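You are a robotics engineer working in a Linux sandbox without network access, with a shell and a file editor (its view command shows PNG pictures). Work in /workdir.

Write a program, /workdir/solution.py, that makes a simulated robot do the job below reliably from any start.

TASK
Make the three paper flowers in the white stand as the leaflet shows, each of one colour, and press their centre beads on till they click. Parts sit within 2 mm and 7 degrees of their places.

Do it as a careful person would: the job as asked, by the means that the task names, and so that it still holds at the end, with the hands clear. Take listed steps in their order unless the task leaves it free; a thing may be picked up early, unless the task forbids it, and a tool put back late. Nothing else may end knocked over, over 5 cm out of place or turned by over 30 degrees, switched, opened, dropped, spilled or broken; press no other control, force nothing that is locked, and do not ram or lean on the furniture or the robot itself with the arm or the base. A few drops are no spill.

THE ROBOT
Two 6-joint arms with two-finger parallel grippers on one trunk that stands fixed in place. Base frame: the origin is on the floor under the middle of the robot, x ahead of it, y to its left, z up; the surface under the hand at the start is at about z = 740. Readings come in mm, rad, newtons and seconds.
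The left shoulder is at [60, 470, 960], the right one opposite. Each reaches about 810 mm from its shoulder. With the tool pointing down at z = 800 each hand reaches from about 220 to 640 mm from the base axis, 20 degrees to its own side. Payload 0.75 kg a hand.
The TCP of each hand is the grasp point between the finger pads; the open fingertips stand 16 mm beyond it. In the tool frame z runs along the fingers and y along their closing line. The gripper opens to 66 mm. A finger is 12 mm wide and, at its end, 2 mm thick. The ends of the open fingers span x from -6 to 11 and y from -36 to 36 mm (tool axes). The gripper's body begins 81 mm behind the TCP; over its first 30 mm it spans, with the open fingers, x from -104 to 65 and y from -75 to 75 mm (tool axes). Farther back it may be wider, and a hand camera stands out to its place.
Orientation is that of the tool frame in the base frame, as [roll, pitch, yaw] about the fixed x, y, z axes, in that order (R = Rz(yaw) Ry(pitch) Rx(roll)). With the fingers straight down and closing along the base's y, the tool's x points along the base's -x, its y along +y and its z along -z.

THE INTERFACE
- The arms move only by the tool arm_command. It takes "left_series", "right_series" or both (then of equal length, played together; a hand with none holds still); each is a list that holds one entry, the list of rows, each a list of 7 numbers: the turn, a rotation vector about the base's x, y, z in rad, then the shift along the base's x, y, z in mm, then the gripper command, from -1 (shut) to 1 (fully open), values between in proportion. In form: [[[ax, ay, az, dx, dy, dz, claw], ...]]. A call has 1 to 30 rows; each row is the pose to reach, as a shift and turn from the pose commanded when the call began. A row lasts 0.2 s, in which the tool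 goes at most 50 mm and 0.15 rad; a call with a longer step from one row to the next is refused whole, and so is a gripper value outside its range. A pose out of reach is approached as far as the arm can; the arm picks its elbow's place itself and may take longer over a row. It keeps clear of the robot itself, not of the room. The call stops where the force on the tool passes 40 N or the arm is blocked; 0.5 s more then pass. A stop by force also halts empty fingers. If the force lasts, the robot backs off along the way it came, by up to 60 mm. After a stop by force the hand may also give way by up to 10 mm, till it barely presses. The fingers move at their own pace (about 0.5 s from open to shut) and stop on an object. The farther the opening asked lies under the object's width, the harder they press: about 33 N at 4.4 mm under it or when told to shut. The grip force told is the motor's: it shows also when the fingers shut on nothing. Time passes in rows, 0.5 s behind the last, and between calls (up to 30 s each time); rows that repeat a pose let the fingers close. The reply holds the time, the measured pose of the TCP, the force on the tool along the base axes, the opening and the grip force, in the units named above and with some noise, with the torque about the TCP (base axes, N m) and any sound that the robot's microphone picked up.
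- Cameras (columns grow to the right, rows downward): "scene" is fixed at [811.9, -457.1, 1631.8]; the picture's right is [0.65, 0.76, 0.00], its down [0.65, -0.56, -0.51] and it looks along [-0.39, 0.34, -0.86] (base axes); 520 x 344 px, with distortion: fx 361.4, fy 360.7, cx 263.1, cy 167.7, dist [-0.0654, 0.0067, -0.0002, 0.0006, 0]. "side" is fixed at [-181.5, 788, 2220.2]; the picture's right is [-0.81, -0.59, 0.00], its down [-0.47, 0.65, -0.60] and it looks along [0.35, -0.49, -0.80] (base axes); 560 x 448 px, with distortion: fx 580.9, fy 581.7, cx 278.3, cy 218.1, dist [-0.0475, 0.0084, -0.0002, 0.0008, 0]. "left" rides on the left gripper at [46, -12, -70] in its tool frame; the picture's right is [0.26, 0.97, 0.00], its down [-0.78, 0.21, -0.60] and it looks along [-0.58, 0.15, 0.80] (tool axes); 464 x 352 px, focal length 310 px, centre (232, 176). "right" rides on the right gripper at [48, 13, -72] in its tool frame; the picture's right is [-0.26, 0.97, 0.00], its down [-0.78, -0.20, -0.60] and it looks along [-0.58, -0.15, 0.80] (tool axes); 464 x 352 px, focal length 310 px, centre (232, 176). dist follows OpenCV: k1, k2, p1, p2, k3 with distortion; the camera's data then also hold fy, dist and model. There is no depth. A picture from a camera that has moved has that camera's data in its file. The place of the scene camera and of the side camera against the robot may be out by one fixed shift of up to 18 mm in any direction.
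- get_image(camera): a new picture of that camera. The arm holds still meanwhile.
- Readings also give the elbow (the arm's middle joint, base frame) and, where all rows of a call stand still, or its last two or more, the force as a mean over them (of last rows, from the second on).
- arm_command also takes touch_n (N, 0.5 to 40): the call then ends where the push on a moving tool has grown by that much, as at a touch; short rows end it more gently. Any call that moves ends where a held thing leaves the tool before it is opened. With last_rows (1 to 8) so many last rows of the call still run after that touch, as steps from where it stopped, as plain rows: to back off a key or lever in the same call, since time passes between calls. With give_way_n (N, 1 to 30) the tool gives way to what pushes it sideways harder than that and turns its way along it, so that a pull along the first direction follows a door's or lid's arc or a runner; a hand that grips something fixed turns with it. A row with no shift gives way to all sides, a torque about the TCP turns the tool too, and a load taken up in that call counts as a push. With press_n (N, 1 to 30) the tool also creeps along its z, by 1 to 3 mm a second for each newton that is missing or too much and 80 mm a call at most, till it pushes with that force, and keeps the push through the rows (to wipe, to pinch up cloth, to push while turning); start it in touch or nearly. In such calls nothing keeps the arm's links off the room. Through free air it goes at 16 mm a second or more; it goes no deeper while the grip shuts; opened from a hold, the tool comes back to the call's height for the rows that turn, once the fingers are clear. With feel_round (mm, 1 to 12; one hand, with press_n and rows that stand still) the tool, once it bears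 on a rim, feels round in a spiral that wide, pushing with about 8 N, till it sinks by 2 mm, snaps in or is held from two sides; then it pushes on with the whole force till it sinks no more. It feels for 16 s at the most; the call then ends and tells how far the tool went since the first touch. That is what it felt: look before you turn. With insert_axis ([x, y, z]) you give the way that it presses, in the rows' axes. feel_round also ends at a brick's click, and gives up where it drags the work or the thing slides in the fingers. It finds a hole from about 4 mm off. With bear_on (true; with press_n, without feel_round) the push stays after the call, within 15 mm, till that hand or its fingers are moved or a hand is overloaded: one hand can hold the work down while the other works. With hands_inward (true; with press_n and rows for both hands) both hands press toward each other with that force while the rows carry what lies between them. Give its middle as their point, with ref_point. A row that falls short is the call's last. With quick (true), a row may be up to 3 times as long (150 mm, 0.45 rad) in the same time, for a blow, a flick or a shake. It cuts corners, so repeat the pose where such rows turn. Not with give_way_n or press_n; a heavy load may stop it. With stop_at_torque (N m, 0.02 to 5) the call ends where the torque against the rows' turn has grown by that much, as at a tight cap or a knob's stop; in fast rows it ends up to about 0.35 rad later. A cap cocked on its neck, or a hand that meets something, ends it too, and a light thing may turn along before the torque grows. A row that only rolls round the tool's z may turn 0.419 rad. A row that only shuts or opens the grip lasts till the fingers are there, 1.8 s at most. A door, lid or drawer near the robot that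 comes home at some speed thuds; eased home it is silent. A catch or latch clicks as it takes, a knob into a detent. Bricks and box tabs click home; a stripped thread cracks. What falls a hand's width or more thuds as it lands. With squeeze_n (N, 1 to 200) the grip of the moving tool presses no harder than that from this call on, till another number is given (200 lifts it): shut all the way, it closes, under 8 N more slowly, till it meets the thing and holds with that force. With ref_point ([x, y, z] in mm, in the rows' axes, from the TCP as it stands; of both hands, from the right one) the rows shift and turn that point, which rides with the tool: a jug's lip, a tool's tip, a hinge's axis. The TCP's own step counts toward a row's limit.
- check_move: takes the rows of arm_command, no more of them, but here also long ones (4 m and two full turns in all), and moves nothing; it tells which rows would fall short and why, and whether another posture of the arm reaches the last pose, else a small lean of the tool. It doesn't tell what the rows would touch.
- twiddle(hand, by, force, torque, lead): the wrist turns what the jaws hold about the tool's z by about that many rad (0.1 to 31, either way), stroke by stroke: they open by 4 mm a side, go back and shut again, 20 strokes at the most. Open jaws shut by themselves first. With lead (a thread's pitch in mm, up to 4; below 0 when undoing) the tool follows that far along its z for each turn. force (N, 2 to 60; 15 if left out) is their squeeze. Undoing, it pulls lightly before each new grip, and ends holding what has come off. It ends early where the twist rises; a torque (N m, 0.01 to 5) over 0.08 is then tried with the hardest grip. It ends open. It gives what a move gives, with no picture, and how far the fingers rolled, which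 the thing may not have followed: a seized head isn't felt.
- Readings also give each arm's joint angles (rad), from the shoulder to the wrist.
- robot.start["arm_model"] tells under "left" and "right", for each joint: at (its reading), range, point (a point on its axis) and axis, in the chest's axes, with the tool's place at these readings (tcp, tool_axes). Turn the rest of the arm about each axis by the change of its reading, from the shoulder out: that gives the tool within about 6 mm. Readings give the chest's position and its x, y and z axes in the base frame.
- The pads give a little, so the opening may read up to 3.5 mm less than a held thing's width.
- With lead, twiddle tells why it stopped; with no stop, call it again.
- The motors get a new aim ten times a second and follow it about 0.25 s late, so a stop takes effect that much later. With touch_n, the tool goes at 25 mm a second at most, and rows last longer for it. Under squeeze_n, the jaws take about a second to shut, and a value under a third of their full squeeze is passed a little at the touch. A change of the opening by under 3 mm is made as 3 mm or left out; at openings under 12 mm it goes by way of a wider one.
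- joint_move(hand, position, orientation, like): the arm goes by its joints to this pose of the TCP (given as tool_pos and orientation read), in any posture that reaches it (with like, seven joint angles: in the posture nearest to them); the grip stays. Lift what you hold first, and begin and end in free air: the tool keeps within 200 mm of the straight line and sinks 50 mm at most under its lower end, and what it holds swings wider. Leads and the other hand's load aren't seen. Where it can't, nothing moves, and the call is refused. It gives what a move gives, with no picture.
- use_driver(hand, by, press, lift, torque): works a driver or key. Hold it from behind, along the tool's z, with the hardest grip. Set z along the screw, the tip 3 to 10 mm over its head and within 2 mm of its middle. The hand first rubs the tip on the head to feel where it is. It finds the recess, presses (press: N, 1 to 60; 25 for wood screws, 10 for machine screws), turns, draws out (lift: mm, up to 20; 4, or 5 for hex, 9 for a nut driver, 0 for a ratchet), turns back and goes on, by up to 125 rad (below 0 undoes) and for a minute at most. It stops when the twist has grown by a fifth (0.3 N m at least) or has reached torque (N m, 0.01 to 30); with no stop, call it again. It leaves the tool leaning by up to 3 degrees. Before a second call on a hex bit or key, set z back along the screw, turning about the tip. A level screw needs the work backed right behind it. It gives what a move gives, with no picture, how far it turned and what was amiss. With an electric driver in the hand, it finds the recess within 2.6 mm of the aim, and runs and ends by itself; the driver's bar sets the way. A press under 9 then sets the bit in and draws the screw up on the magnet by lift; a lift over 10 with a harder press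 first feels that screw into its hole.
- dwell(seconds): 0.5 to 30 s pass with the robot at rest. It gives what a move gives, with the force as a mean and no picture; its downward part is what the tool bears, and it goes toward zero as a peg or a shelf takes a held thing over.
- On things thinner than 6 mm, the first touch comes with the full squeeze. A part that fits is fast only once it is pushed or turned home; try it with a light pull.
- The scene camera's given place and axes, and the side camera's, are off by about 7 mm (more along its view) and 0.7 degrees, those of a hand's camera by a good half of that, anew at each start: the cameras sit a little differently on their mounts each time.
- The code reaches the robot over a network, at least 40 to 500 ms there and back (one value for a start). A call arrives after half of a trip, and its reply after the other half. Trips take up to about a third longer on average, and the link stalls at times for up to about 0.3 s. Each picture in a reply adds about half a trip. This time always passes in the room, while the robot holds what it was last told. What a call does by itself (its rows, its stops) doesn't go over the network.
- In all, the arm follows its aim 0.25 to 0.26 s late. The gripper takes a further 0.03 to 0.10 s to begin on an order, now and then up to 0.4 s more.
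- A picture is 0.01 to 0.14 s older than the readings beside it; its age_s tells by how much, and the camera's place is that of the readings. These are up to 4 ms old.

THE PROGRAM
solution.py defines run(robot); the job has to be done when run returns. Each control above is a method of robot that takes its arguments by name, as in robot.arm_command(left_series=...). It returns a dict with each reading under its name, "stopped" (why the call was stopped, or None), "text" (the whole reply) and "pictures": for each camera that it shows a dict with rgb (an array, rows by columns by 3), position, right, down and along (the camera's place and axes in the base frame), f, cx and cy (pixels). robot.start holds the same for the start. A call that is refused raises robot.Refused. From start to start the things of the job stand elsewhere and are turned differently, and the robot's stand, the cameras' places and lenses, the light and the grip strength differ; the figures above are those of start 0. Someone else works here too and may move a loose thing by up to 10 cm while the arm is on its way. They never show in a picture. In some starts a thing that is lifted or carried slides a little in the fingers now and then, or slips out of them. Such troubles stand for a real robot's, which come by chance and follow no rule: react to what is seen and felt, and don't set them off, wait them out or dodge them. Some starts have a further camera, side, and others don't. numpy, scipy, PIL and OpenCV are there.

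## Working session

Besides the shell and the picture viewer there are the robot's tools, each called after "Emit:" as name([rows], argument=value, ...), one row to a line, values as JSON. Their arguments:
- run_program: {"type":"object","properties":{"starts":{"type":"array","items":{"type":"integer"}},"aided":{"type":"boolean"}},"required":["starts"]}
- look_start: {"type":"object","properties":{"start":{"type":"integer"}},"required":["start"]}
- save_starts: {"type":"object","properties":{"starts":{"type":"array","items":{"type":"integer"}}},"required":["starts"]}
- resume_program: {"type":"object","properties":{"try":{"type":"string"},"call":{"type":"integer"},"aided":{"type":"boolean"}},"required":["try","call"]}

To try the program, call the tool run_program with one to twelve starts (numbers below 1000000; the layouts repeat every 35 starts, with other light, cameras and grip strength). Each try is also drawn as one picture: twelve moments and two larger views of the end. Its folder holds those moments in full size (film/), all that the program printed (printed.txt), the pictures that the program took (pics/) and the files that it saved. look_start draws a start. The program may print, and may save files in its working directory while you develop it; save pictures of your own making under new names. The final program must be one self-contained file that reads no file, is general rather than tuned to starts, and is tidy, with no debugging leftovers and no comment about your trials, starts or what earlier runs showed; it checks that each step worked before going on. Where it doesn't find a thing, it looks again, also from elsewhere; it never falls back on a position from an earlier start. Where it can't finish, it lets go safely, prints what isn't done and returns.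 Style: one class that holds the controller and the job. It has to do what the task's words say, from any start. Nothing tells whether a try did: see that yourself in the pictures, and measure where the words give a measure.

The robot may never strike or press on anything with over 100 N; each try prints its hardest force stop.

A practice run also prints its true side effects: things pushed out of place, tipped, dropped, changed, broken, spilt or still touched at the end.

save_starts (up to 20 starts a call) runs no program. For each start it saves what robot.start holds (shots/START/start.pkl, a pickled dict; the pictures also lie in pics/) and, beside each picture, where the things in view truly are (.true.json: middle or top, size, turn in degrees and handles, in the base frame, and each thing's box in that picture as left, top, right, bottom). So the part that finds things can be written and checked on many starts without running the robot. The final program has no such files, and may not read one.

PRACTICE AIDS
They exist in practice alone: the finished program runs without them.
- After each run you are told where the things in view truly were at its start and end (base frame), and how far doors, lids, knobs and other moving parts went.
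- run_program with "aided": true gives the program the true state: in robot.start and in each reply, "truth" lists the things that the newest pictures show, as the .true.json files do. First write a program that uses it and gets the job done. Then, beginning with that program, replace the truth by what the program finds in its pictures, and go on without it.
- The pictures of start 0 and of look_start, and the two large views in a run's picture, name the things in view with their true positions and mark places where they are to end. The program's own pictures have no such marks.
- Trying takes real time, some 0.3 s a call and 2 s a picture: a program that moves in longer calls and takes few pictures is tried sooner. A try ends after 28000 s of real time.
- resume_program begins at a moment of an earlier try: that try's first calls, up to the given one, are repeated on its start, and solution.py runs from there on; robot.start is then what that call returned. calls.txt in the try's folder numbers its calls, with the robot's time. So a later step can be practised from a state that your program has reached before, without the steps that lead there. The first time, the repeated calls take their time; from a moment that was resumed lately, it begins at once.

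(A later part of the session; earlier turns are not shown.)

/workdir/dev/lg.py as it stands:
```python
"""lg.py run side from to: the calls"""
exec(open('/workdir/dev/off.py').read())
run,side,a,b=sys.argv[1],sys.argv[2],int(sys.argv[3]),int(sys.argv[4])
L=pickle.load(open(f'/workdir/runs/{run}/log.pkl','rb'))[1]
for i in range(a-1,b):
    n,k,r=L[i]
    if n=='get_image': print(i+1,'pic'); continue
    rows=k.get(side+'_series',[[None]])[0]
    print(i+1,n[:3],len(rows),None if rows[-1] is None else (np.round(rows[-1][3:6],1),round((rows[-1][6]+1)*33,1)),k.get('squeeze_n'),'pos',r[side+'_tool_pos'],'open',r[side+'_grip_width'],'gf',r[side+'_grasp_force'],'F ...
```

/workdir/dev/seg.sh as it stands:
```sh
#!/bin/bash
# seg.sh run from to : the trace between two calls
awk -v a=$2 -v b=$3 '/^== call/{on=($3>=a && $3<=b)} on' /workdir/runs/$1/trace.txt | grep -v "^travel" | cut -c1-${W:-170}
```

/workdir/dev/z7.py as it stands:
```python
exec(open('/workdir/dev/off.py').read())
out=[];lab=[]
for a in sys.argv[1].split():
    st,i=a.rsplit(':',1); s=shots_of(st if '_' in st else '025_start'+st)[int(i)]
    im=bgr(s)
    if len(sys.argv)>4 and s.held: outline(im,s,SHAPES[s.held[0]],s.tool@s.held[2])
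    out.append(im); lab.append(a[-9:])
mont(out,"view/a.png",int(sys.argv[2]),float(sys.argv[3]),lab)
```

```bash
cd /workdir && cat src/g_stock.py src/h_plan.py
```

```text
    # ------------------------------------------------------------ knowing the table

    def survey(self):
        """Looks at the whole table with both hands, learns the arms' errors and finds the things."""
        for side, arm in self.arms.items():
            if not arm.parked:
                self.park(side)
        offset, sighted = self.new_offset(), True
        for side, arm in self.arms.items():
            shots = self.look_round(side, offset)
            white = white_of([shot.image * arm.white for shot in shots])
            for shot in shots:
                shot.image *= arm.white / white
            arm.white = white
            self.overview += shots
            sighted &= self.find_fingers(side, [shot for shot in self.overview if shot.side == side])
        if not (sighted and self.calibrate()):
            raise RuntimeError("the pictures don't yet tell where the cameras are")
        self.find_furniture()
        self.stand.pose = find_bare_stand([without(shot, easel_body(self.easel)) for shot in self.overview])
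        if self.stand.pose is None:
            raise RuntimeError("the stand isn't seen")
        self.stand.sure = True
        if self.stand.pose[1, 0] < 0:
            self.stand.pose = self.stand.pose @ frame(axes=rotation(2, np.pi))
        self.spot_parts(self.parts, self.overview)

    def find_furniture(self):
        """Finds the two boards with their pegs, the leaflet, and where the table is bare."""
        self.boards, self.easel, self.plain = find_boards(self.overview), find_easel(self.overview), plainness(self.overview)
        pegs = [apply(board, box_corners(*rows, [BOARD_Z + 2.5])) for board, rows in zip(self.boards, PEGS)]
        leaflet = [[8 + 130 * rise, y, TABLE_Z + 260 * rise] for rise in np.linspace(0, 1, 15) for y in np.linspace(-200, 200, 21)]
        prop = box_corners((50, 90, 130, 170), (-195, 195), (TABLE_Z + 10, TABLE_Z + 40))
        self.fixtures = np.r_[balls(apply(self.easel, np.r_[leaflet, prop]), 15), balls(np.concatenate(pegs), 3)]

    def floor_under(self, points, margin=2.0):
        """The height of the stand's top, a board or else the table under points."""
        def over(pose, half):
            return (np.abs(apply(invert(pose), points)[..., :2]) < np.add(half, margin)).all(-1)

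        on_board = np.any([over(board, BOARD_HALF) for board in self.boards], 0)
        return np.where(over(self.stand.pose, STAND_HALF), STAND_Z, np.where(on_board, BOARD_Z, TABLE_Z))

    def settled(self, kind, pose):
        """A loose part's fitted pose, set flat or on its side on the floor if it is nearly so.

        The height of its rim tells whether a cup or collar is upside down.
        """
        shape, middle = SHAPES[kind], apply(pose, SHAPES[kind].centre)
        if kind in ("collar", *CUPS) and abs(pose[2, 2]) > 0.985:
            rim = apply(pose, (shape.height - 0.5) * UP)
            low = rim[2] - self.floor_under(rim) < 0.45 * shape.height
            axes = rotation(2, heading(pose[:, 0])) @ rotation(0, np.pi * low)
            middle = rim + axes @ (shape.centre - (shape.height - 0.5) * UP)
        elif pose[2, 2] > (0.75 if kind in ROUND else 0.985):
            axes = rotation(2, heading(pose[:, 0]))
        elif kind in ROUND and abs(pose[2, 2]) < 0.75 - 0.6 * (kind == "stem"):
            axes = side_axes(kind, heading(pose[:, 2]))
        else:
            return pose
        rest = resting(shape, middle, axes, self.floor_under(middle))
        return rest if abs(apply(rest, shape.centre)[2] - middle[2]) < 4.5 else frame(middle - axes @ shape.centre, axes)

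    def lookalikes(self, part):
        return [other for other in self.resting_parts(but=part) if other.colour == part.colour]

    def alone(self, shot, part, *bodies):
        """The picture without the known things that could be taken for a part."""
        others = [as_balls(other.kind, other.pose) for other in self.lookalikes(part)]
        corners = box_corners(*[(-1, 1)] * 3)
        return without(shot, *bodies, *((body[:, None, :3] + (body[:, None, 3:] + 2) * corners).reshape(-1, 3) for body in others))

    def spot_parts(self, parts, shots):
        """Gives a place to those of some parts that the pictures show."""
        shots = [without(shot, easel_body(self.easel)) for shot in shots]
        for kinds in (["card"], ["stem"], ["collar"], CUPS, ["bead"]):
            for colour in TINTS:
                missing = [part for part in parts if part.kind in kinds and part.colour == colour]
                if missing:
                    views = [self.alone(shot, missing[0]) for shot in shots]
                    for kind, pose in self.sightings([part.kind for part in missing], colour, views):
                        part = next(part for part in missing if part.kind == kind and part.pose is None)
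                        part.pose, part.sure = pose, kind != "bead"

    def sightings(self, kinds, colour, shots):
        """Parts of one colour, at most one for each of the kinds, as (kind, pose)."""
        if kinds == ["card"]:
            shape, fits = SHAPES["card"], []
            for floor in (CARD_Z, BOARD_Z, TABLE_Z, STAND_Z):
                face = find_card(shots, floor + 3)
                if face is not None:
                    pose, miss = fit(shape, [colour], shifted(face, -3 * UP), best_views(shots, shape, face, 5),
                                     (3, 1e-3, 1e-4, 0.03), (3, 1.5))
                    fits.append((miss + 0.02 * (floor != CARD_Z), pose))
            print('card fits', [round(float(f[0]), 3) for f in fits])  # DEBUG
            return [("card", min(fits, key=lambda attempt: attempt[0])[1])] if fits else []
        found = []
        if "stem" in kinds:
            found = [("stem", pose) for pose in find_standing_stems(shots)[:len(kinds)]]
            for _, pose in found:
                self.fixtures = np.r_[self.fixtures, balls(pose[:3, 3] + box_corners((-6, 6), (-6, 6), (6, 16)), 7)]
                self.blocks.append(block_under(pose))
            shots = [without(shot, *(apply(pose, rings((9, 0), (9, STEM))) for _, pose in found)) for shot in shots]
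        top = apply(self.stand.pose, SHAPES["stand"].points)
        over_stand = self.floor_under(np.dstack([GRID, GRID[..., :1]])) == STAND_Z
        for floor, allowed, hidden in ((BOARD_Z - 3, ~over_stand, [top, *self.blocks]), (STAND_Z, over_stand, [])):
            left = list((Counter(kinds) - Counter(kind for kind, _ in found)).elements())
            if left:
                loose = find_loose([without(shot, *hidden) for shot in shots], colour, left, floor, allowed)
                found += [(kind, self.settled(kind, pose)) for kind, pose in loose]
        return found

    def viewpoints(self, side, points, distance, tilts, obstacles):
        """Tool poses from which the camera looks at some points, and their costs. Tilts (degrees) map to costs."""
        arm = self.arms[side]
        axes = leaning(np.tile(np.arange(24) * np.pi / 12, len(tilts)), np.radians(np.repeat(list(tilts), 24)))
        eye = arm.model.mount[:3, 3]
        poses = frame(points.mean(0) - axes @ (eye + distance * unit(FINGERTIPS + [4, 0, 0] - eye)), axes)
        costs = self.pose_costs(side, poses, OPEN, obstacles, 10, least=12) + np.repeat(list(tilts.values()), 24)
        costs += 0.1 * length(self.joints_for(side, poses) - arm.joints)
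        costs -= 3 * sample(self.free_view(side, OPEN), self.seen_from(side, poses, points)).mean(-1)
        return poses[np.isfinite(costs)], costs[np.isfinite(costs)]

    def views_of(self, points, distance, count=2):
        """Pictures of some points from different directions, taken one by one, by an empty hand if it gets there."""
        points = np.atleast_2d(points)
        target = points.mean(0)
        sides = sorted(SIDES, key=lambda side: length(target - SHOULDER[side]) + 120 * self.arms[side].parked
                       + 900 * bool(self.arms[side].held))
        ways = np.zeros((0, 3))
        for side in sides:
            arm = self.arms[side]
            poses, costs = self.viewpoints(side, points, distance, DOWNWARD, self.obstacles())
            for pose in poses[np.argsort(costs)]:
                way = unit(apply(pose, arm.model.mount[:3, 3]) - target)
                if len(ways) < count and (length(ways - way) > 0.35).all():
                    if not arm.held:
                        self.set_opening(side, OPEN)
                    self.travel(side, pose)
                    ways = np.r_[ways, [way]]
                    yield self.past_load(self.look(side))

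    def close_views(self, point):
        """Pictures of a point from above; the first is from where an empty hand stands, if that is just over it."""
        for side, arm in self.arms.items():
            if not arm.held and length(apply(self.tool_pose(side), FINGERTIPS) - point - 30 * UP) < 45:
                yield self.look(side)
        yield from self.views_of(point, 130)

    def locate(self, part):
        """Finds a loose part: from close by where it was last, else from farther off, else on the whole table."""
        shape = SHAPES[part.kind]
        if part.pose is not None:
            part.last = apply(part.pose, shape.centre)
        part.pose, part.sure = None, False
        for distance in (140, 270)[shape.size > 60:] if part.last is not None else ():
            self.spot_parts([part], list(self.views_of(part.last, distance)))
            if part.pose is not None:
                part.sure |= distance < 200
                return
        offset = self.new_offset()
        shots = [shot for side in SIDES if not self.arms[side].held for shot in self.look_round(side, offset)]
        self.spot_parts([part], shots)
        if part.pose is None:
            part.last = None
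            raise RuntimeError(f"a {part.colour} {NAMES[part.kind]} isn't seen")

    def move_stand(self, pose):
        """Notes the stand's pose, turned like the one known before, for it and for all that it holds."""
        pose = pose @ frame(axes=rotation(2, np.pi * (pose[:3, 0] @ self.stand.pose[:3, 0] < 0)))
        for part in self.parts:
            if part.placed:
                part.pose = pose @ invert(self.stand.pose) @ part.pose
        self.stand.pose, self.stand.sure = pose, True

    def locate_stand(self):
        """Finds the stand again, near where it was; returns whether it has moved."""
        middle = self.stand.pose[:3, 3]
        shots = [without(shot, easel_body(self.easel)) for x in (-PITCH, PITCH)
                 for shot in self.views_of(apply(self.stand.pose, [x, 0, 0]), 330)]
        near = length(GRID - middle[:2]) < 130
        pose = find_dressed_stand(shots, near) if self.parts[0].placed else find_bare_stand(shots, near)
        if pose is None:
            raise RuntimeError("the stand isn't seen")
        before = apply(self.stand.pose, SHAPES["stand"].points)
        self.move_stand(pose)
        for shot in shots:
            rim = find_rim(without(shot, *(as_balls(part.kind, part.pose)[:, :3] for part in self.resting_parts()
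                                           if part.kind != "card")), self.stand.pose)
            if rim is not None:
                self.move_stand(frame(on_level(shot, project(shot, rim[:3, 3]), STAND_Z), rim[:3, :3]))
                break
        for flower in self.flowers:
            flower.lean = np.zeros(3)
        print('stand', _p(self.stand.pose), rim is not None)  # DEBUG
        return length(apply(self.stand.pose, SHAPES["stand"].points) - before).max() > 4

    # ------------------------------------------------------------ choosing grasps

    def pose_costs(self, side, poses, opening, obstacles, headroom, slack=0.0, least=0.0, keep=None):
        """How poor tool poses are, for the arm and for the room round the hand; infinite for those that won't do.

        Slack (0 to 1) widens the joints' ranges, and least is the gap that the hand needs. With keep, only so many poses
        along the last axis are considered: those that suit the arm best.
        """
        costs = sum(strain(self.joints_for(side, shifted(poses, up * UP)), slack) for up in (0, headroom))
        ends = apply(poses, finger_ends(opening))
        if keep:
            costs[costs > np.sort(costs, -1)[..., :keep].max(-1, keepdims=True)] = np.inf
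        able = np.isfinite(costs)
        if able.any():
            gaps = np.minimum(*(self.room(side, shifted(poses[able], up * UP), opening, obstacles, load=False)
                                for up in (0, 20)))
            clear = (ends[able][..., 2] - self.floor_under(ends[able])).min(-1) > 0.5 - 1.5 * slack
            costs[able] += np.where(clear & (gaps > least), 2 * np.exp(np.minimum(max(least, 0) - gaps, 9) / 4), np.inf)
        return costs

    def take_costs(self, part, pose, slack=0.0, keep=None):
        """The costs of picking a part up from a pose, by hand, grasp and turn."""
        table, obstacles = GRASPS[part.kind], self.obstacles(but=part)
        usable = table.fallen == has_fallen(part.kind, pose)
        tools = pose @ table.symmetry @ table.poses[usable, None]
        costs = np.full((len(SIDES), len(usable), len(table.symmetry)), np.inf)
        for k, side in enumerate(SIDES):
            costs[k, usable] = self.pose_costs(side, tools, span(part.kind, pose, slack)[1], obstacles, 40, slack, -3 * slack, keep)
        if part.kind in ROUND:
            costs[:, usable] += np.where(np.abs(tools[..., 2, 1]) < 0.1, 0, np.inf)
        return costs + table.costs[:, None]

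    def give_costs(self, side, part, grasps, goal, leans=(0.0,), slack=0.0, keep=None):
        """Tool poses that bring a part to a goal, and their costs, by grasp and then by turn and lean.

        A part that will right itself may be let go leaning about the fingers' closing line.
        """
        shape, table, leans = SHAPES[part.kind], GRASPS[part.kind], np.array(leans)
        leant = grasps[:, None] @ frame(axes=rotation(1, leans))
        tools = (goal @ table.symmetry[:, None] @ leant[:, None]).reshape(len(grasps), -1, 4, 4)
        carried = tools @ invert(grasps)[:, None]
        shifts = apply(goal, shape.centre) - apply(carried, shape.centre)
        shifts[..., 2] = lowest(shape, goal) - (carried[..., 2, :] @ np.c_[shape.hull, np.ones(len(shape.hull))].T).min(-1)
        tools, opening, obstacles = shifted(tools, shifts), min(table.width + 6, OPEN), self.obstacles(but=part)
        ends = apply(tools, finger_ends(opening))
        lifts = np.maximum((self.floor_under(ends) + 1 - ends[..., 2]).max(-1), 0)
        tools = shifted(tools, lifts[..., None] * UP)
        if part.kind == "bead":
            obstacles = obstacles[length(obstacles[:, :2] - goal[:2, 3]) > SHAPES["small"].radius + 3]
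        costs = self.pose_costs(side, tools, opening, obstacles, 35, slack, -2.5 * slack, keep)
        return tools, costs + lifts / 2 + np.tile((leans / 0.25) ** 2, len(table.symmetry))

    def goal_costs(self, part, goal, leans=(0.0,), keep=None):
        """The cost of bringing a part to a goal, by hand and grasp."""
        return np.array([self.give_costs(side, part, GRASPS[part.kind].poses, goal, leans, keep=keep)[1].min(1) for side in SIDES])

    def final_costs(self, part, flower):
        """The cost of putting a part in its place, by hand and grasp.

        The camera has to see that place from above, and a bead goes on only if it was taken upright.
        """
        table, costs = GRASPS[part.kind], self.goal_costs(part, self.release_pose(part.kind, flower))
        return np.where(looks_down(table.poses) & ~(table.fallen & (part.kind != "stem")), costs, np.inf)

    def rests(self, part, lying):
        """Poses at which a part can be put down on the bare table, within reach of both hands or close to one.

        A stem stands only in a free hole, and the card can also lie across the stand.
        """
        shape = SHAPES[part.kind]
        if part.kind == "stem" and not lying:
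            return [self.seat("stem", flower) for flower in self.flowers if not self.stem_in(flower, but=part)]
        cells = GRID[::6, ::6].reshape(-1, 2)
        obstacles = self.obstacles(but=part)
        gaps = np.minimum(on_grid(self.plain, cells), (cdist(cells, obstacles[:, :2]) - obstacles[:, 3]).min(1))
        cells, gaps = cells[gaps > shape.radius + 10], gaps[gaps > shape.radius + 10]
        reaches = np.array([length(cells - SHOULDER[side][:2]) for side in SIDES])
        cramped = 3 * np.maximum(shape.radius + 45 - gaps, 0)
        places = []
        for merit, count in ((reaches.max(0), 3 if lying else 8), *((np.abs(reach - 400), 2 if lying else 4) for reach in reaches)):
            costs = merit + cramped
            for _ in range(min(count, len(cells))):
                places.append(cells[np.argmin(costs)])
                costs = costs + 1000 * (length(cells - places[-1]) < 35)
        if lying:
            turns = [side_axes(part.kind, angle) for angle in np.arange(12) * np.pi / 6]
        else:
            turns = rotation(2, {"card": np.arange(8) * np.pi / 8, "bead": [0]}.get(part.kind, [0, SIXTH / 2]))
        poses = [resting(shape, place, axes, self.floor_under(np.r_[place, 0])) for place in places for axes in turns]
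        bodies = [as_balls(part.kind, pose) for pose in poses]
        free = [pose for pose, body in zip(poses, bodies) if (on_grid(self.plain, body) > body[:, 3] + 4).all()
                and (cdist(body[::3, :2], obstacles[:, :2]) - obstacles[:, 3]).min() > 10]
        return free + [self.stand.pose @ frame([x, 0, 0], rotation(2, angle)) for x in (-50, 0, 50)
                       for angle in np.radians(np.arange(40, 141, 20)) if part.kind == "card"]

    def detours(self, part, flower, lying):
        """Rests for a part, what it costs to go on from each, and what it costs to go on by them from each grasp."""
        rests = self.rests(part, False) + (self.rests(part, True) if lying else [])
        if not rests:
            return Record(rests=[], onward=[], costs=np.full((len(SIDES), len(GRASPS[part.kind].poses)), np.inf))
        takes = np.array([self.take_costs(part, rest, keep=3).min(2) for rest in rests])
        gives = np.array([self.goal_costs(part, *release_at(part, rest), keep=3) for rest in rests])
        costs = final = self.final_costs(part, flower)
        for _ in range(3):
            onward = (takes + np.minimum(final, costs)).min((1, 2)) + RELAY
            costs = (gives + onward[:, None, None]).min(0)
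        return Record(rests=rests, onward=onward, costs=costs)

    def plan(self, part, flower):
        """The hand and grasp with which to take a part to its place, or first to a rest."""
        table, roomy = GRASPS[part.kind], self.take_costs(part, part.pose)
        takes = np.minimum(roomy, self.take_costs(part, part.pose, slack=1.0) + SQUEEZE_IN)
        final = costs = self.final_costs(part, flower)
        detours = None
        for lying in (False, True)[:1 + (part.kind in ROUND and has_fallen(part.kind, part.pose))]:
            if (takes.min(2) + costs).min() > RELAY * (1 + 2 * lying):
                detours = self.detours(part, flower, lying)
                costs = np.minimum(final, detours.costs)
        totals = takes + costs[..., None]
        if totals.min() == np.inf:
            part.sure = False
            raise RuntimeError(f"no grasp is found for a {part.colour} {NAMES[part.kind]}")
        hand, grasp, turned = np.unravel_index(np.argmin(totals), totals.shape)
        print('plan', part.kind, SIDES[hand], 'cost %.1f' % totals.min(), 'take %.1f' % takes[hand, grasp, turned], 'grasp', grasp, 'relay' if final[hand, grasp] > costs[hand, grasp] else 'direct')  # DEBUG
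        return Record(side=SIDES[hand], grasp=table.symmetry[turned] @ table.poses[grasp],
                      slack=roomy[hand, grasp, turned] > takes[hand, grasp, turned],
                      detours=detours if final[hand, grasp] > costs[hand, grasp] else None)

    def choose(self, parts, flower):
        """Of some like parts, the one to use for a flower, minding the flowers that still need one."""
        if len(parts) == 1:
            return parts[0]
        flowers = [flower] + [other for other in self.flowers if other is not flower and not self.laid(parts[0].kind, other)]
        takes = [self.take_costs(part, part.pose).min(2) for part in parts]
        finals = [self.final_costs(parts[0], each) for each in flowers[:len(parts)]]
        costs = [[min((take + final).min(), 2 * RELAY + min(take.min(), 50)) for take in takes] for final in finals]
        return parts[linear_sum_assignment(costs * np.linspace(1.2, 1, len(parts))[:, None])[1][0]]

    def seat(self, kind, flower):
        """Where a part belongs."""
        if kind == "card":
            return shifted(self.stand.pose, -RECESS * UP)
        height, spin, _ = STACK[kind]
        return self.stand.pose @ frame([flower.x, 0, height - flower.depth], rotation(2, spin))

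    def release_pose(self, kind, flower):
        """Where a part is let go, to drop into its place."""
        if kind == "stem":
            return shifted(self.seat(kind, flower), (flower.depth - RECESS - ENTRY) * UP)
        return shifted(self.seat(kind, flower), (RECESS + 5.0 if kind == "card" else STACK[kind][2]) * UP)

    def on_pin(self, kind, flower):
        """Where a part lies on a flower's stem as that leans."""
        return shifted(self.seat(kind, flower), flower.lean * STACK[kind][0] / STEM)

    def laid(self, kind, flower):
        """The part that has been put in a place, or None."""
        return next((part for part in self.parts if part.kind == kind and part.placed is (flower or self.stand)), None)

    def laid_under(self, kind, flower):
        """The part that a flower's part of some kind rests on."""
        kinds = list(STACK)
        return self.laid(kinds[kinds.index(kind) - 1], flower)

    def stem_in(self, flower, but=None):
        """The stem, save one, that stands in a flower's hole, or None."""
        return next((part for part in self.resting_parts(but) if part.kind == "stem" and part.pose[2, 2] > 0.9
                     and length(part.pose[:3, 3] - self.seat("stem", flower)[:3, 3]) < 12), None)

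    def pin_top(self, flower):
        return apply(self.seat("stem", flower), STEM * UP) + flower.lean
```

```bash
cd /workdir && python3 dev/z7.py "030_start36:97 030_start36:98 030_start36:99 030_start38:109 030_start38:110 030_start38:113 030_start36:100 030_start36:101 030_start38:112" 3 0.95 o; python3 dev/lg.py 030_start36 left 398 407;python3 dev/lg.py 030_start38 left 413 421
```

```text
398 arm 4 (array([  8.2,  -2.7, -24.3]), 57.0) None pos [355.4, 461.8, 786.0] open 58.8 gf 0.1 F [-4.1, 1.1, 1.9]
399 arm 4 (array([ -7.3,   2.8, -15.8]), 57.0) None pos [354.3, 462.2, 771.7] open 58.8 gf 0.1 F [1.1, -0.2, 2.5]
400 arm 15 (array([ 6.2, -2.4,  2. ]), 57.0) None pos [355.7, 462.6, 772.6] open 58.8 gf 0.1 F [-2.8, 0.3, 1.5]
401 arm 2 (array([0., 0., 0.]), 0.0) 5 pos [355.9, 462.7, 772.6] open 41.2 gf 5.1 F [-2.3, 0.1, 1.8]
402 arm 7 (array([ 3.6, -3.5, 41.6]), 0.0) None pos [356.5, 462.1, 807.9] open 41.2 gf 5.1 F [-1.4, 1.2, -2.5]
403 pic
404 arm 18 (array([  11.9, -327.6,  107.4]), 0.0) None pos [376.3, 135.1, 918.2] open 41.2 gf 5.6 F [-1.3, 1.7, 0.1]
405 pic
406 arm 5 (array([ 61.6,  28.5, -14.2]), 0.0) None pos [432.4, 160.8, 901.4] open 21.8 gf 0.0 F [1.6, -1.4, -0.2]
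407 arm 7 (array([ 1.6,  0.3, 39.7]), 0.0) None pos [431.1, 161.6, 930.7] open 0.0 gf 26.6 F [-1.2, 0.4, -3.6]
413 arm 4 (array([ -0.6,   1.9, -31.2]), 57.0) None pos [575.8, 260.7, 775.7] open 57.2 gf 0.0 F [-1.0, 0.4, 2.4]
414 arm 4 (array([  3.7,  -2.3, -10.3]), 57.0) None pos [577.5, 260.6, 762.6] open 57.2 gf 0.1 F [-5.7, 0.9, 2.0]
415 arm 15 (array([ 0.1, -3.4,  6.7]), 57.0) None pos [577.0, 259.8, 762.9] open 57.2 gf 0.1 F [-1.7, 0.5, -0.7]
416 arm 15 (array([-0.7,  2.1, -2.8]), 57.0) None pos [577.2, 259.6, 763.0] open 57.2 gf 0.1 F [-0.9, 0.7, 0.1]
417 arm 2 (array([0., 0., 0.]), 0.0) 5 pos [577.5, 258.9, 763.5] open 41.4 gf 5.8 F [0.8, 0.0, 0.5]
418 arm 7 (array([ 1.1,  1.4, 43.5]), 0.0) None pos [577.3, 259.1, 797.6] open 41.4 gf 6.3 F [5.7, -1.0, -2.3]
419 pic
420 arm 21 (array([ -17.8, -129.9,  148.9]), 0.0) None pos [577.7, 242.8, 987.7] open 12.5 gf 0.0 F [-0.4, -0.3, 0.4]
421 arm 2 (array([0., 0., 0.]), 0.0) 5 pos [576.5, 243.0, 987.5] open 0.0 gf 25.4 F [-6.1, 1.7, -0.6]
```

View /workdir/view/a.png

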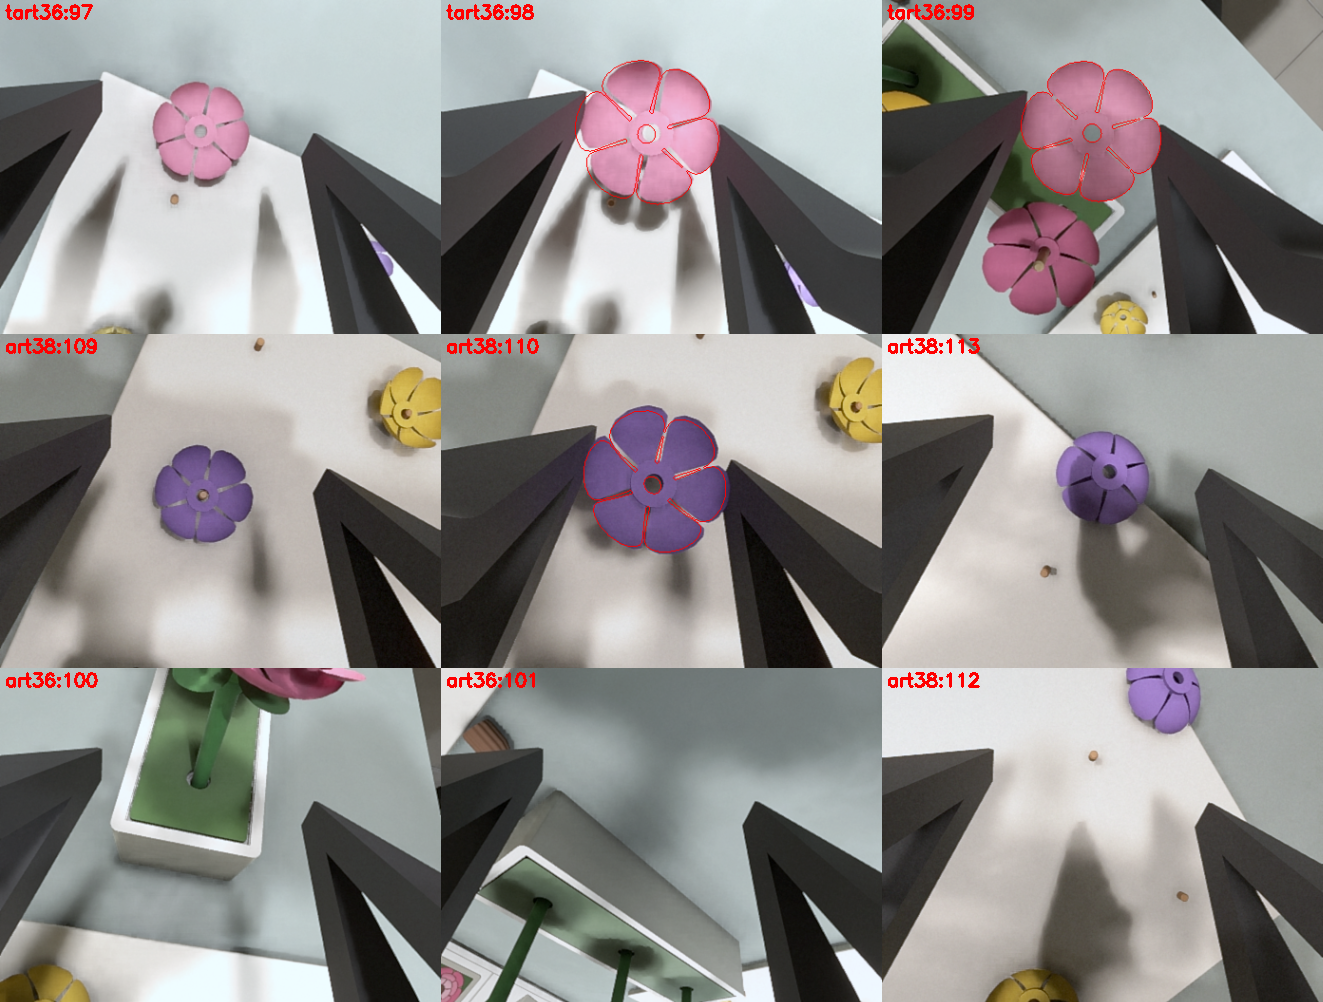

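```bash
cd /workdir && cat > dev/slips.py <<'E'
import sys,glob,re,numpy as np
for d in sorted(sum((glob.glob(f'/workdir/runs/{p}_start*') for p in sys.argv[1:]),[]),key=lambda d:(int(d.split('start')[1]),d)):
    import os
    if not os.path.exists(d+'/trace.txt'): continue
    out=[];picks=0;k=0
    for l in open(d+'/trace.txt'):
        if l.startswith('shut '): picks+=1;k=0; kind=l.split()[1]
        m=re.match(r'load (\w+) moved \[(.*?)\] turn \[(.*?)\] miss (\S+)',l)
        if m:
            k+=1; v=np.array(m[2].split(),float); t=np.array(m[3].split(),float)
            if np.linalg.norm(v)>2.2 and float(m[4])<0.12 and m[1]!='card': out.append(f'{m[1][:3]}#{k}:{v[2]:.0f}/{np.linalg.norm(v[:2]):.0f}/{np.linalg.norm(t):.0f}d')
        if 'left the tool' in l and l.startswith('  ['): out.append(f'DROP-{kind}#{k}')
        if 'has slipped' in l: out.append(f'slip-{kind}#{k}')
    print(d.split('/')[-1],picks,' '.join(out))
E
python3 dev/slips.py 025 026 027 028 029 030
```

```text
025_start0 3 ste#8:2/17/10d
026_start0 9 
029_start0 20 col#2:-0/4/2d mid#3:3/2/9d sma#1:2/3/13d
025_start1 0 
029_start1 16 mid#1:-3/1/3d
026_start2 3 
025_start3 2 ste#24:7/9/3d
026_start3 10 col#1:-0/3/2d
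026_start4 0 
025_start5 4 ste#6:14/18/5d
026_start5 11 
026_start6 8 
026_start7 19 col#1:0/4/1d mid#3:3/2/7d mid#3:3/3/13d mid#1:2/0/3d sma#3:3/4/20d sma#2:2/1/5d
025_start8 5 
029_start8 15 col#1:-4/5/7d DROP-collar#0 DROP-large#1 lar#1:-1/3/12d mid#1:2/1/7d
026_start9 9 col#5:5/1/9d DROP-collar#6 mid#1:-0/3/1d
026_start10 5 DROP-collar#1
026_start11 1 DROP-card#1
026_start12 8 
028_start13 0 
025_start14 4 
029_start14 20 mid#2:-3/0/2d sma#1:-1/3/8d bea#4:-5/2/13d
029_start15 24 col#3:2/0/1d DROP-collar#1 col#2:0/3/1d bea#1:0/4/0d
029_start16 16 DROP-collar#1 lar#2:-4/1/3d
028_start17 0 
028_start18 0 
029_start19 21 mid#1:4/4/15d mid#2:3/0/2d sma#1:3/0/1d sma#2:3/1/5d
029_start20 11 
029_start21 20 mid#1:-4/1/14d
029_start22 18 mid#2:3/2/11d
029_start23 22 DROP-collar#1 lar#3:1/3/15d lar#3:-4/0/2d mid#1:3/0/2d bea#1:-2/4/10d
028_start24 0 
028_start25 0 
025_start26 3 ste#7:13/23/4d ste#10:11/14/4d ste#12:4/3/3d ste#13:3/4/3d ste#14:4/6/7d ste#15:4/6/1d ste#16:-4/15/6d ste#1:-0/8/5d
026_start26 8 col#3:-8/10/40d
028_start27 0 
028_start28 0 
029_start29 22 
028_start30 0 
028_start31 0 
028_start32 0 
025_start33 8 ste#1:0/5/0d
028_start33 0 
028_start34 0 
030_start36 20 col#1:-5/1/2d col#3:2/6/43d mid#1:-2/2/7d DROP-middle#2
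030_start37 22 col#3:3/0/4d
030_start38 27 col#2:-5/0/1d slip-collar#0 lar#1:3/1/1d mid#1:3/1/5d DROP-middle#1 slip-middle#0 slip-middle#0 sma#1:3/0/1d
030_start39 23 sma#1:2/1/6d
```

```bash
cd /workdir && dev/seg.sh 030_start38 440 575 | grep -v "lowered" | cut -c1-190
```

```text
== call 440 t 791 middle purple
plan middle left cost 3.2 take 1.7 grasp 7 direct
   pic 116 call 442 left pick
check middle [621.6, 264.1, 738.0] tilt 13.2 az 11 yaw -2.1 -> [621.5, 264.2, 738.0] tilt 13.2 az 11 yaw 0.2 0.06
Trouble: the fingers don't get round the middle cup.
== call 448 t 803 middle purple
   pic 117 call 450 left views_of
   pic 118 call 453 left views_of
loose purple [624. 264.] middle 0.07 [621.8, 264.6, 740.1] tilt 15.2 az -5 yaw 0.1
== call 453 t 814 middle purple
plan middle left cost 3.1 take 1.6 grasp 7 direct
   pic 119 call 456 left pick
check middle [621.8, 264.6, 740.1] tilt 15.2 az -5 yaw 0.1 -> [624.1, 263.2, 738.5] tilt 10.0 az 106 yaw 2.0 0.041
Trouble: the middle cup isn't where it was.
== call 457 t 828 middle purple
plan middle left cost 9.3 take 1.9 grasp 9 relay
   pic 120 call 459 left pick
check middle [624.1, 263.2, 738.5] tilt 10.0 az 106 yaw 2.0 -> [623.8, 263.1, 738.5] tilt 10.0 az 106 yaw 1.7 0.045
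shut middle left 41.8 miss [ 0.3 -1.1  2. ] [617.1, 270.0, 761.2] tilt 23.1 az -46 yaw -26.1
   pic 121 call 467 left pick
load middle moved [ 0.2 -0.5  0. ] turn [-0.   0.1  0.6] miss 0.127 shown 0.93 42.0
== call 467 t 857 middle purple
put down [320.0, -80.0, 740.0] tilt 0.0 az 0 yaw 0.0 [320.4, -74.5, 768.5] tilt 14.2 az -91 yaw -90.6 7.4
== call 472 t 869 middle purple
plan middle right cost 2.2 take 0.8 grasp 30 direct
   pic 122 call 476 right pick
check middle [320.0, -80.0, 740.0] tilt 0.0 az 0 yaw 0.0 -> [322.8, -82.6, 731.2] tilt 18.6 az 158 yaw -3.1 0.039
Trouble: the middle cup isn't where it was.
== call 477 t 884 middle purple
plan middle right cost 14.1 take 6.2 grasp 75 relay
   pic 123 call 480 right pick
check middle [322.8, -82.6, 731.2] tilt 18.6 az 158 yaw -3.1 -> [323.2, -82.0, 731.2] tilt 18.6 az 158 yaw -2.2 0.068
shut middle right 41.8 miss [1.1 0.6 2.5] [323.3, -81.4, 755.7] tilt 4.6 az 178 yaw 161.5
   pic 124 call 487 right pick
load middle moved [-2.   1.  -1.6] turn [ 5.5 15.6 -2. ] miss 0.133 shown 0.94 41.1
== call 487 t 912 middle purple
put down [428.0, -224.0, 748.0] tilt 0.0 az 0 yaw 0.0 [431.2, -221.3, 777.7] tilt 6.6 az -137 yaw -133.3 7.2
== call 493 t 924 middle purple
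plan middle right cost 2.1 take 0.7 grasp 30 direct
   pic 125 call 495 right pick
check middle [428.0, -224.0, 748.0] tilt 0.0 az 0 yaw 0.0 -> [428.5, -225.9, 738.9] tilt 16.5 az 150 yaw 2.3 0.029
Trouble: the middle cup isn't where it was.
== call 496 t 930 middle purple
plan middle right cost 12.9 take 5.7 grasp 9 relay
   pic 126 call 498 right pick
check middle [428.5, -225.9, 738.9] tilt 16.5 az 150 yaw 2.3 -> [427.1, -224.1, 761.0] tilt 0.0 az -89 yaw 1.2 0.068
Trouble: the middle cup isn't where it was.
== call 499 t 951 middle purple
plan middle right cost 33.8 take 0.2 grasp 144 relay
   pic 127 call 501 right pick
check middle [427.1, -224.1, 761.0] tilt 0.0 az -89 yaw 1.2 -> [426.4, -224.8, 761.0] tilt 0.0 az -89 yaw 1.3 0.017
shut middle right 16.5 miss [ 0.1 -0.2 -0.1] [421.6, -217.0, 771.1] tilt 43.0 az -59 yaw -58.7
   pic 128 call 506 right pick
Trouble: the middle cup has slipped from the fingers.
A middle cup has left the hand.
== call 509 t 984 middle purple
   pic 129 call 511 right views_of
   pic 130 call 513 right views_of
loose purple [ 428. -222.] middle 0.054 [427.6, -224.7, 738.6] tilt 2.0 az 127 yaw 1.0
== call 513 t 991 middle purple
plan middle right cost 33.8 take 0.2 grasp 144 relay
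   pic 131 call 516 right pick
check middle [427.3, -224.4, 761.0] tilt 0.0 az -89 yaw 1.0 -> [427.1, -225.1, 761.0] tilt 0.0 az -89 yaw 1.4 0.017
shut middle right 16.5 miss [-0.4 -0.   0.1] [422.3, -217.3, 771.1] tilt 43.0 az -59 yaw -58.6
   pic 132 call 522 right pick
Trouble: the middle cup has slipped from the fingers.
A middle cup has left the hand.
== call 525 t 1028 middle purple
   pic 133 call 527 right views_of
   pic 134 call 529 right views_of
loose purple [ 426. -224.] middle 0.056 [426.6, -226.5, 737.9] tilt 2.2 az 52 yaw 0.9
== call 529 t 1034 middle purple
plan middle right cost 33.8 take 0.2 grasp 144 relay
   pic 135 call 532 right pick
check middle [426.9, -226.1, 761.0] tilt 0.0 az -89 yaw 0.9 -> [426.8, -226.8, 761.0] tilt 0.0 az -89 yaw 1.1 0.017
shut middle right 13.9 miss [0.2 0.2 0.7] [422.0, -218.9, 771.1] tilt 43.0 az -59 yaw -58.9
   pic 136 call 539 right pick
load middle moved [ 0.3 -0.4  0. ] turn [-0. -0. -0.] miss 0.043 shown 0.56 13.9
== call 539 t 1067 middle purple
put down [428.0, -224.0, 748.0] tilt 0.0 az 0 yaw 0.0 [417.5, -205.7, 793.0] tilt 63.1 az -60 yaw 120.0 33.5
== call 545 t 1080 middle purple
   pic 137 call 547 right views_of
   pic 138 call 549 right views_of
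loose purple [ 440. -250.] middle 0.067 [441.0, -251.0, 740.0] tilt 0.7 az -55 yaw -2.9
== call 549 t 1089 middle purple
plan middle right cost 33.8 take 0.2 grasp 144 relay
   pic 139 call 551 right pick
check middle [441.1, -251.1, 761.0] tilt 0.0 az -93 yaw -2.9 -> [440.9, -251.6, 761.0] tilt 0.0 az -94 yaw -3.7 0.018
shut middle right 14.5 miss [-0.3 -0.1  0.8] [436.8, -243.4, 771.1] tilt 43.0 az -64 yaw -63.7
   pic 140 call 557 right pick
load middle moved [ 0.3 -0.8  0. ] turn [-0.  -0.  -0.7] miss 0.039 shown 0.55 13.9
== call 557 t 1116 middle purple
put down [428.0, -224.0, 748.0] tilt 0.0 az 0 yaw 0.0 [417.7, -205.8, 792.9] tilt 63.1 az -61 yaw 119.3 33.5
== call 563 t 1128 middle purple
   pic 141 call 565 right views_of
   pic 142 call 567 right views_of
loose purple [ 426. -202.] middle 0.027 [420.1, -203.7, 747.8] tilt 0.6 az 1 yaw 10.0
== call 567 t 1138 middle yellow
plan middle left cost 1.4 take 0.2 grasp 0 direct
   pic 143 call 571 left pick
check middle [488.5, 172.6, 748.0] tilt 0.0 az 0 yaw -1.4 -> [488.3, 172.9, 748.0] tilt 0.0 az 0 yaw -1.7 0.027
shut middle left 42.0 miss [-0.  -0.9 -0.2] [482.4, 169.7, 767.6] tilt 30.0 az 28 yaw 28.3
   pic 144 call 577 left pick
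load middle moved [ 0.  -0.6  0. ] turn [-0.   0.  -1.9] miss 0.048 shown 0.91 42.0
```

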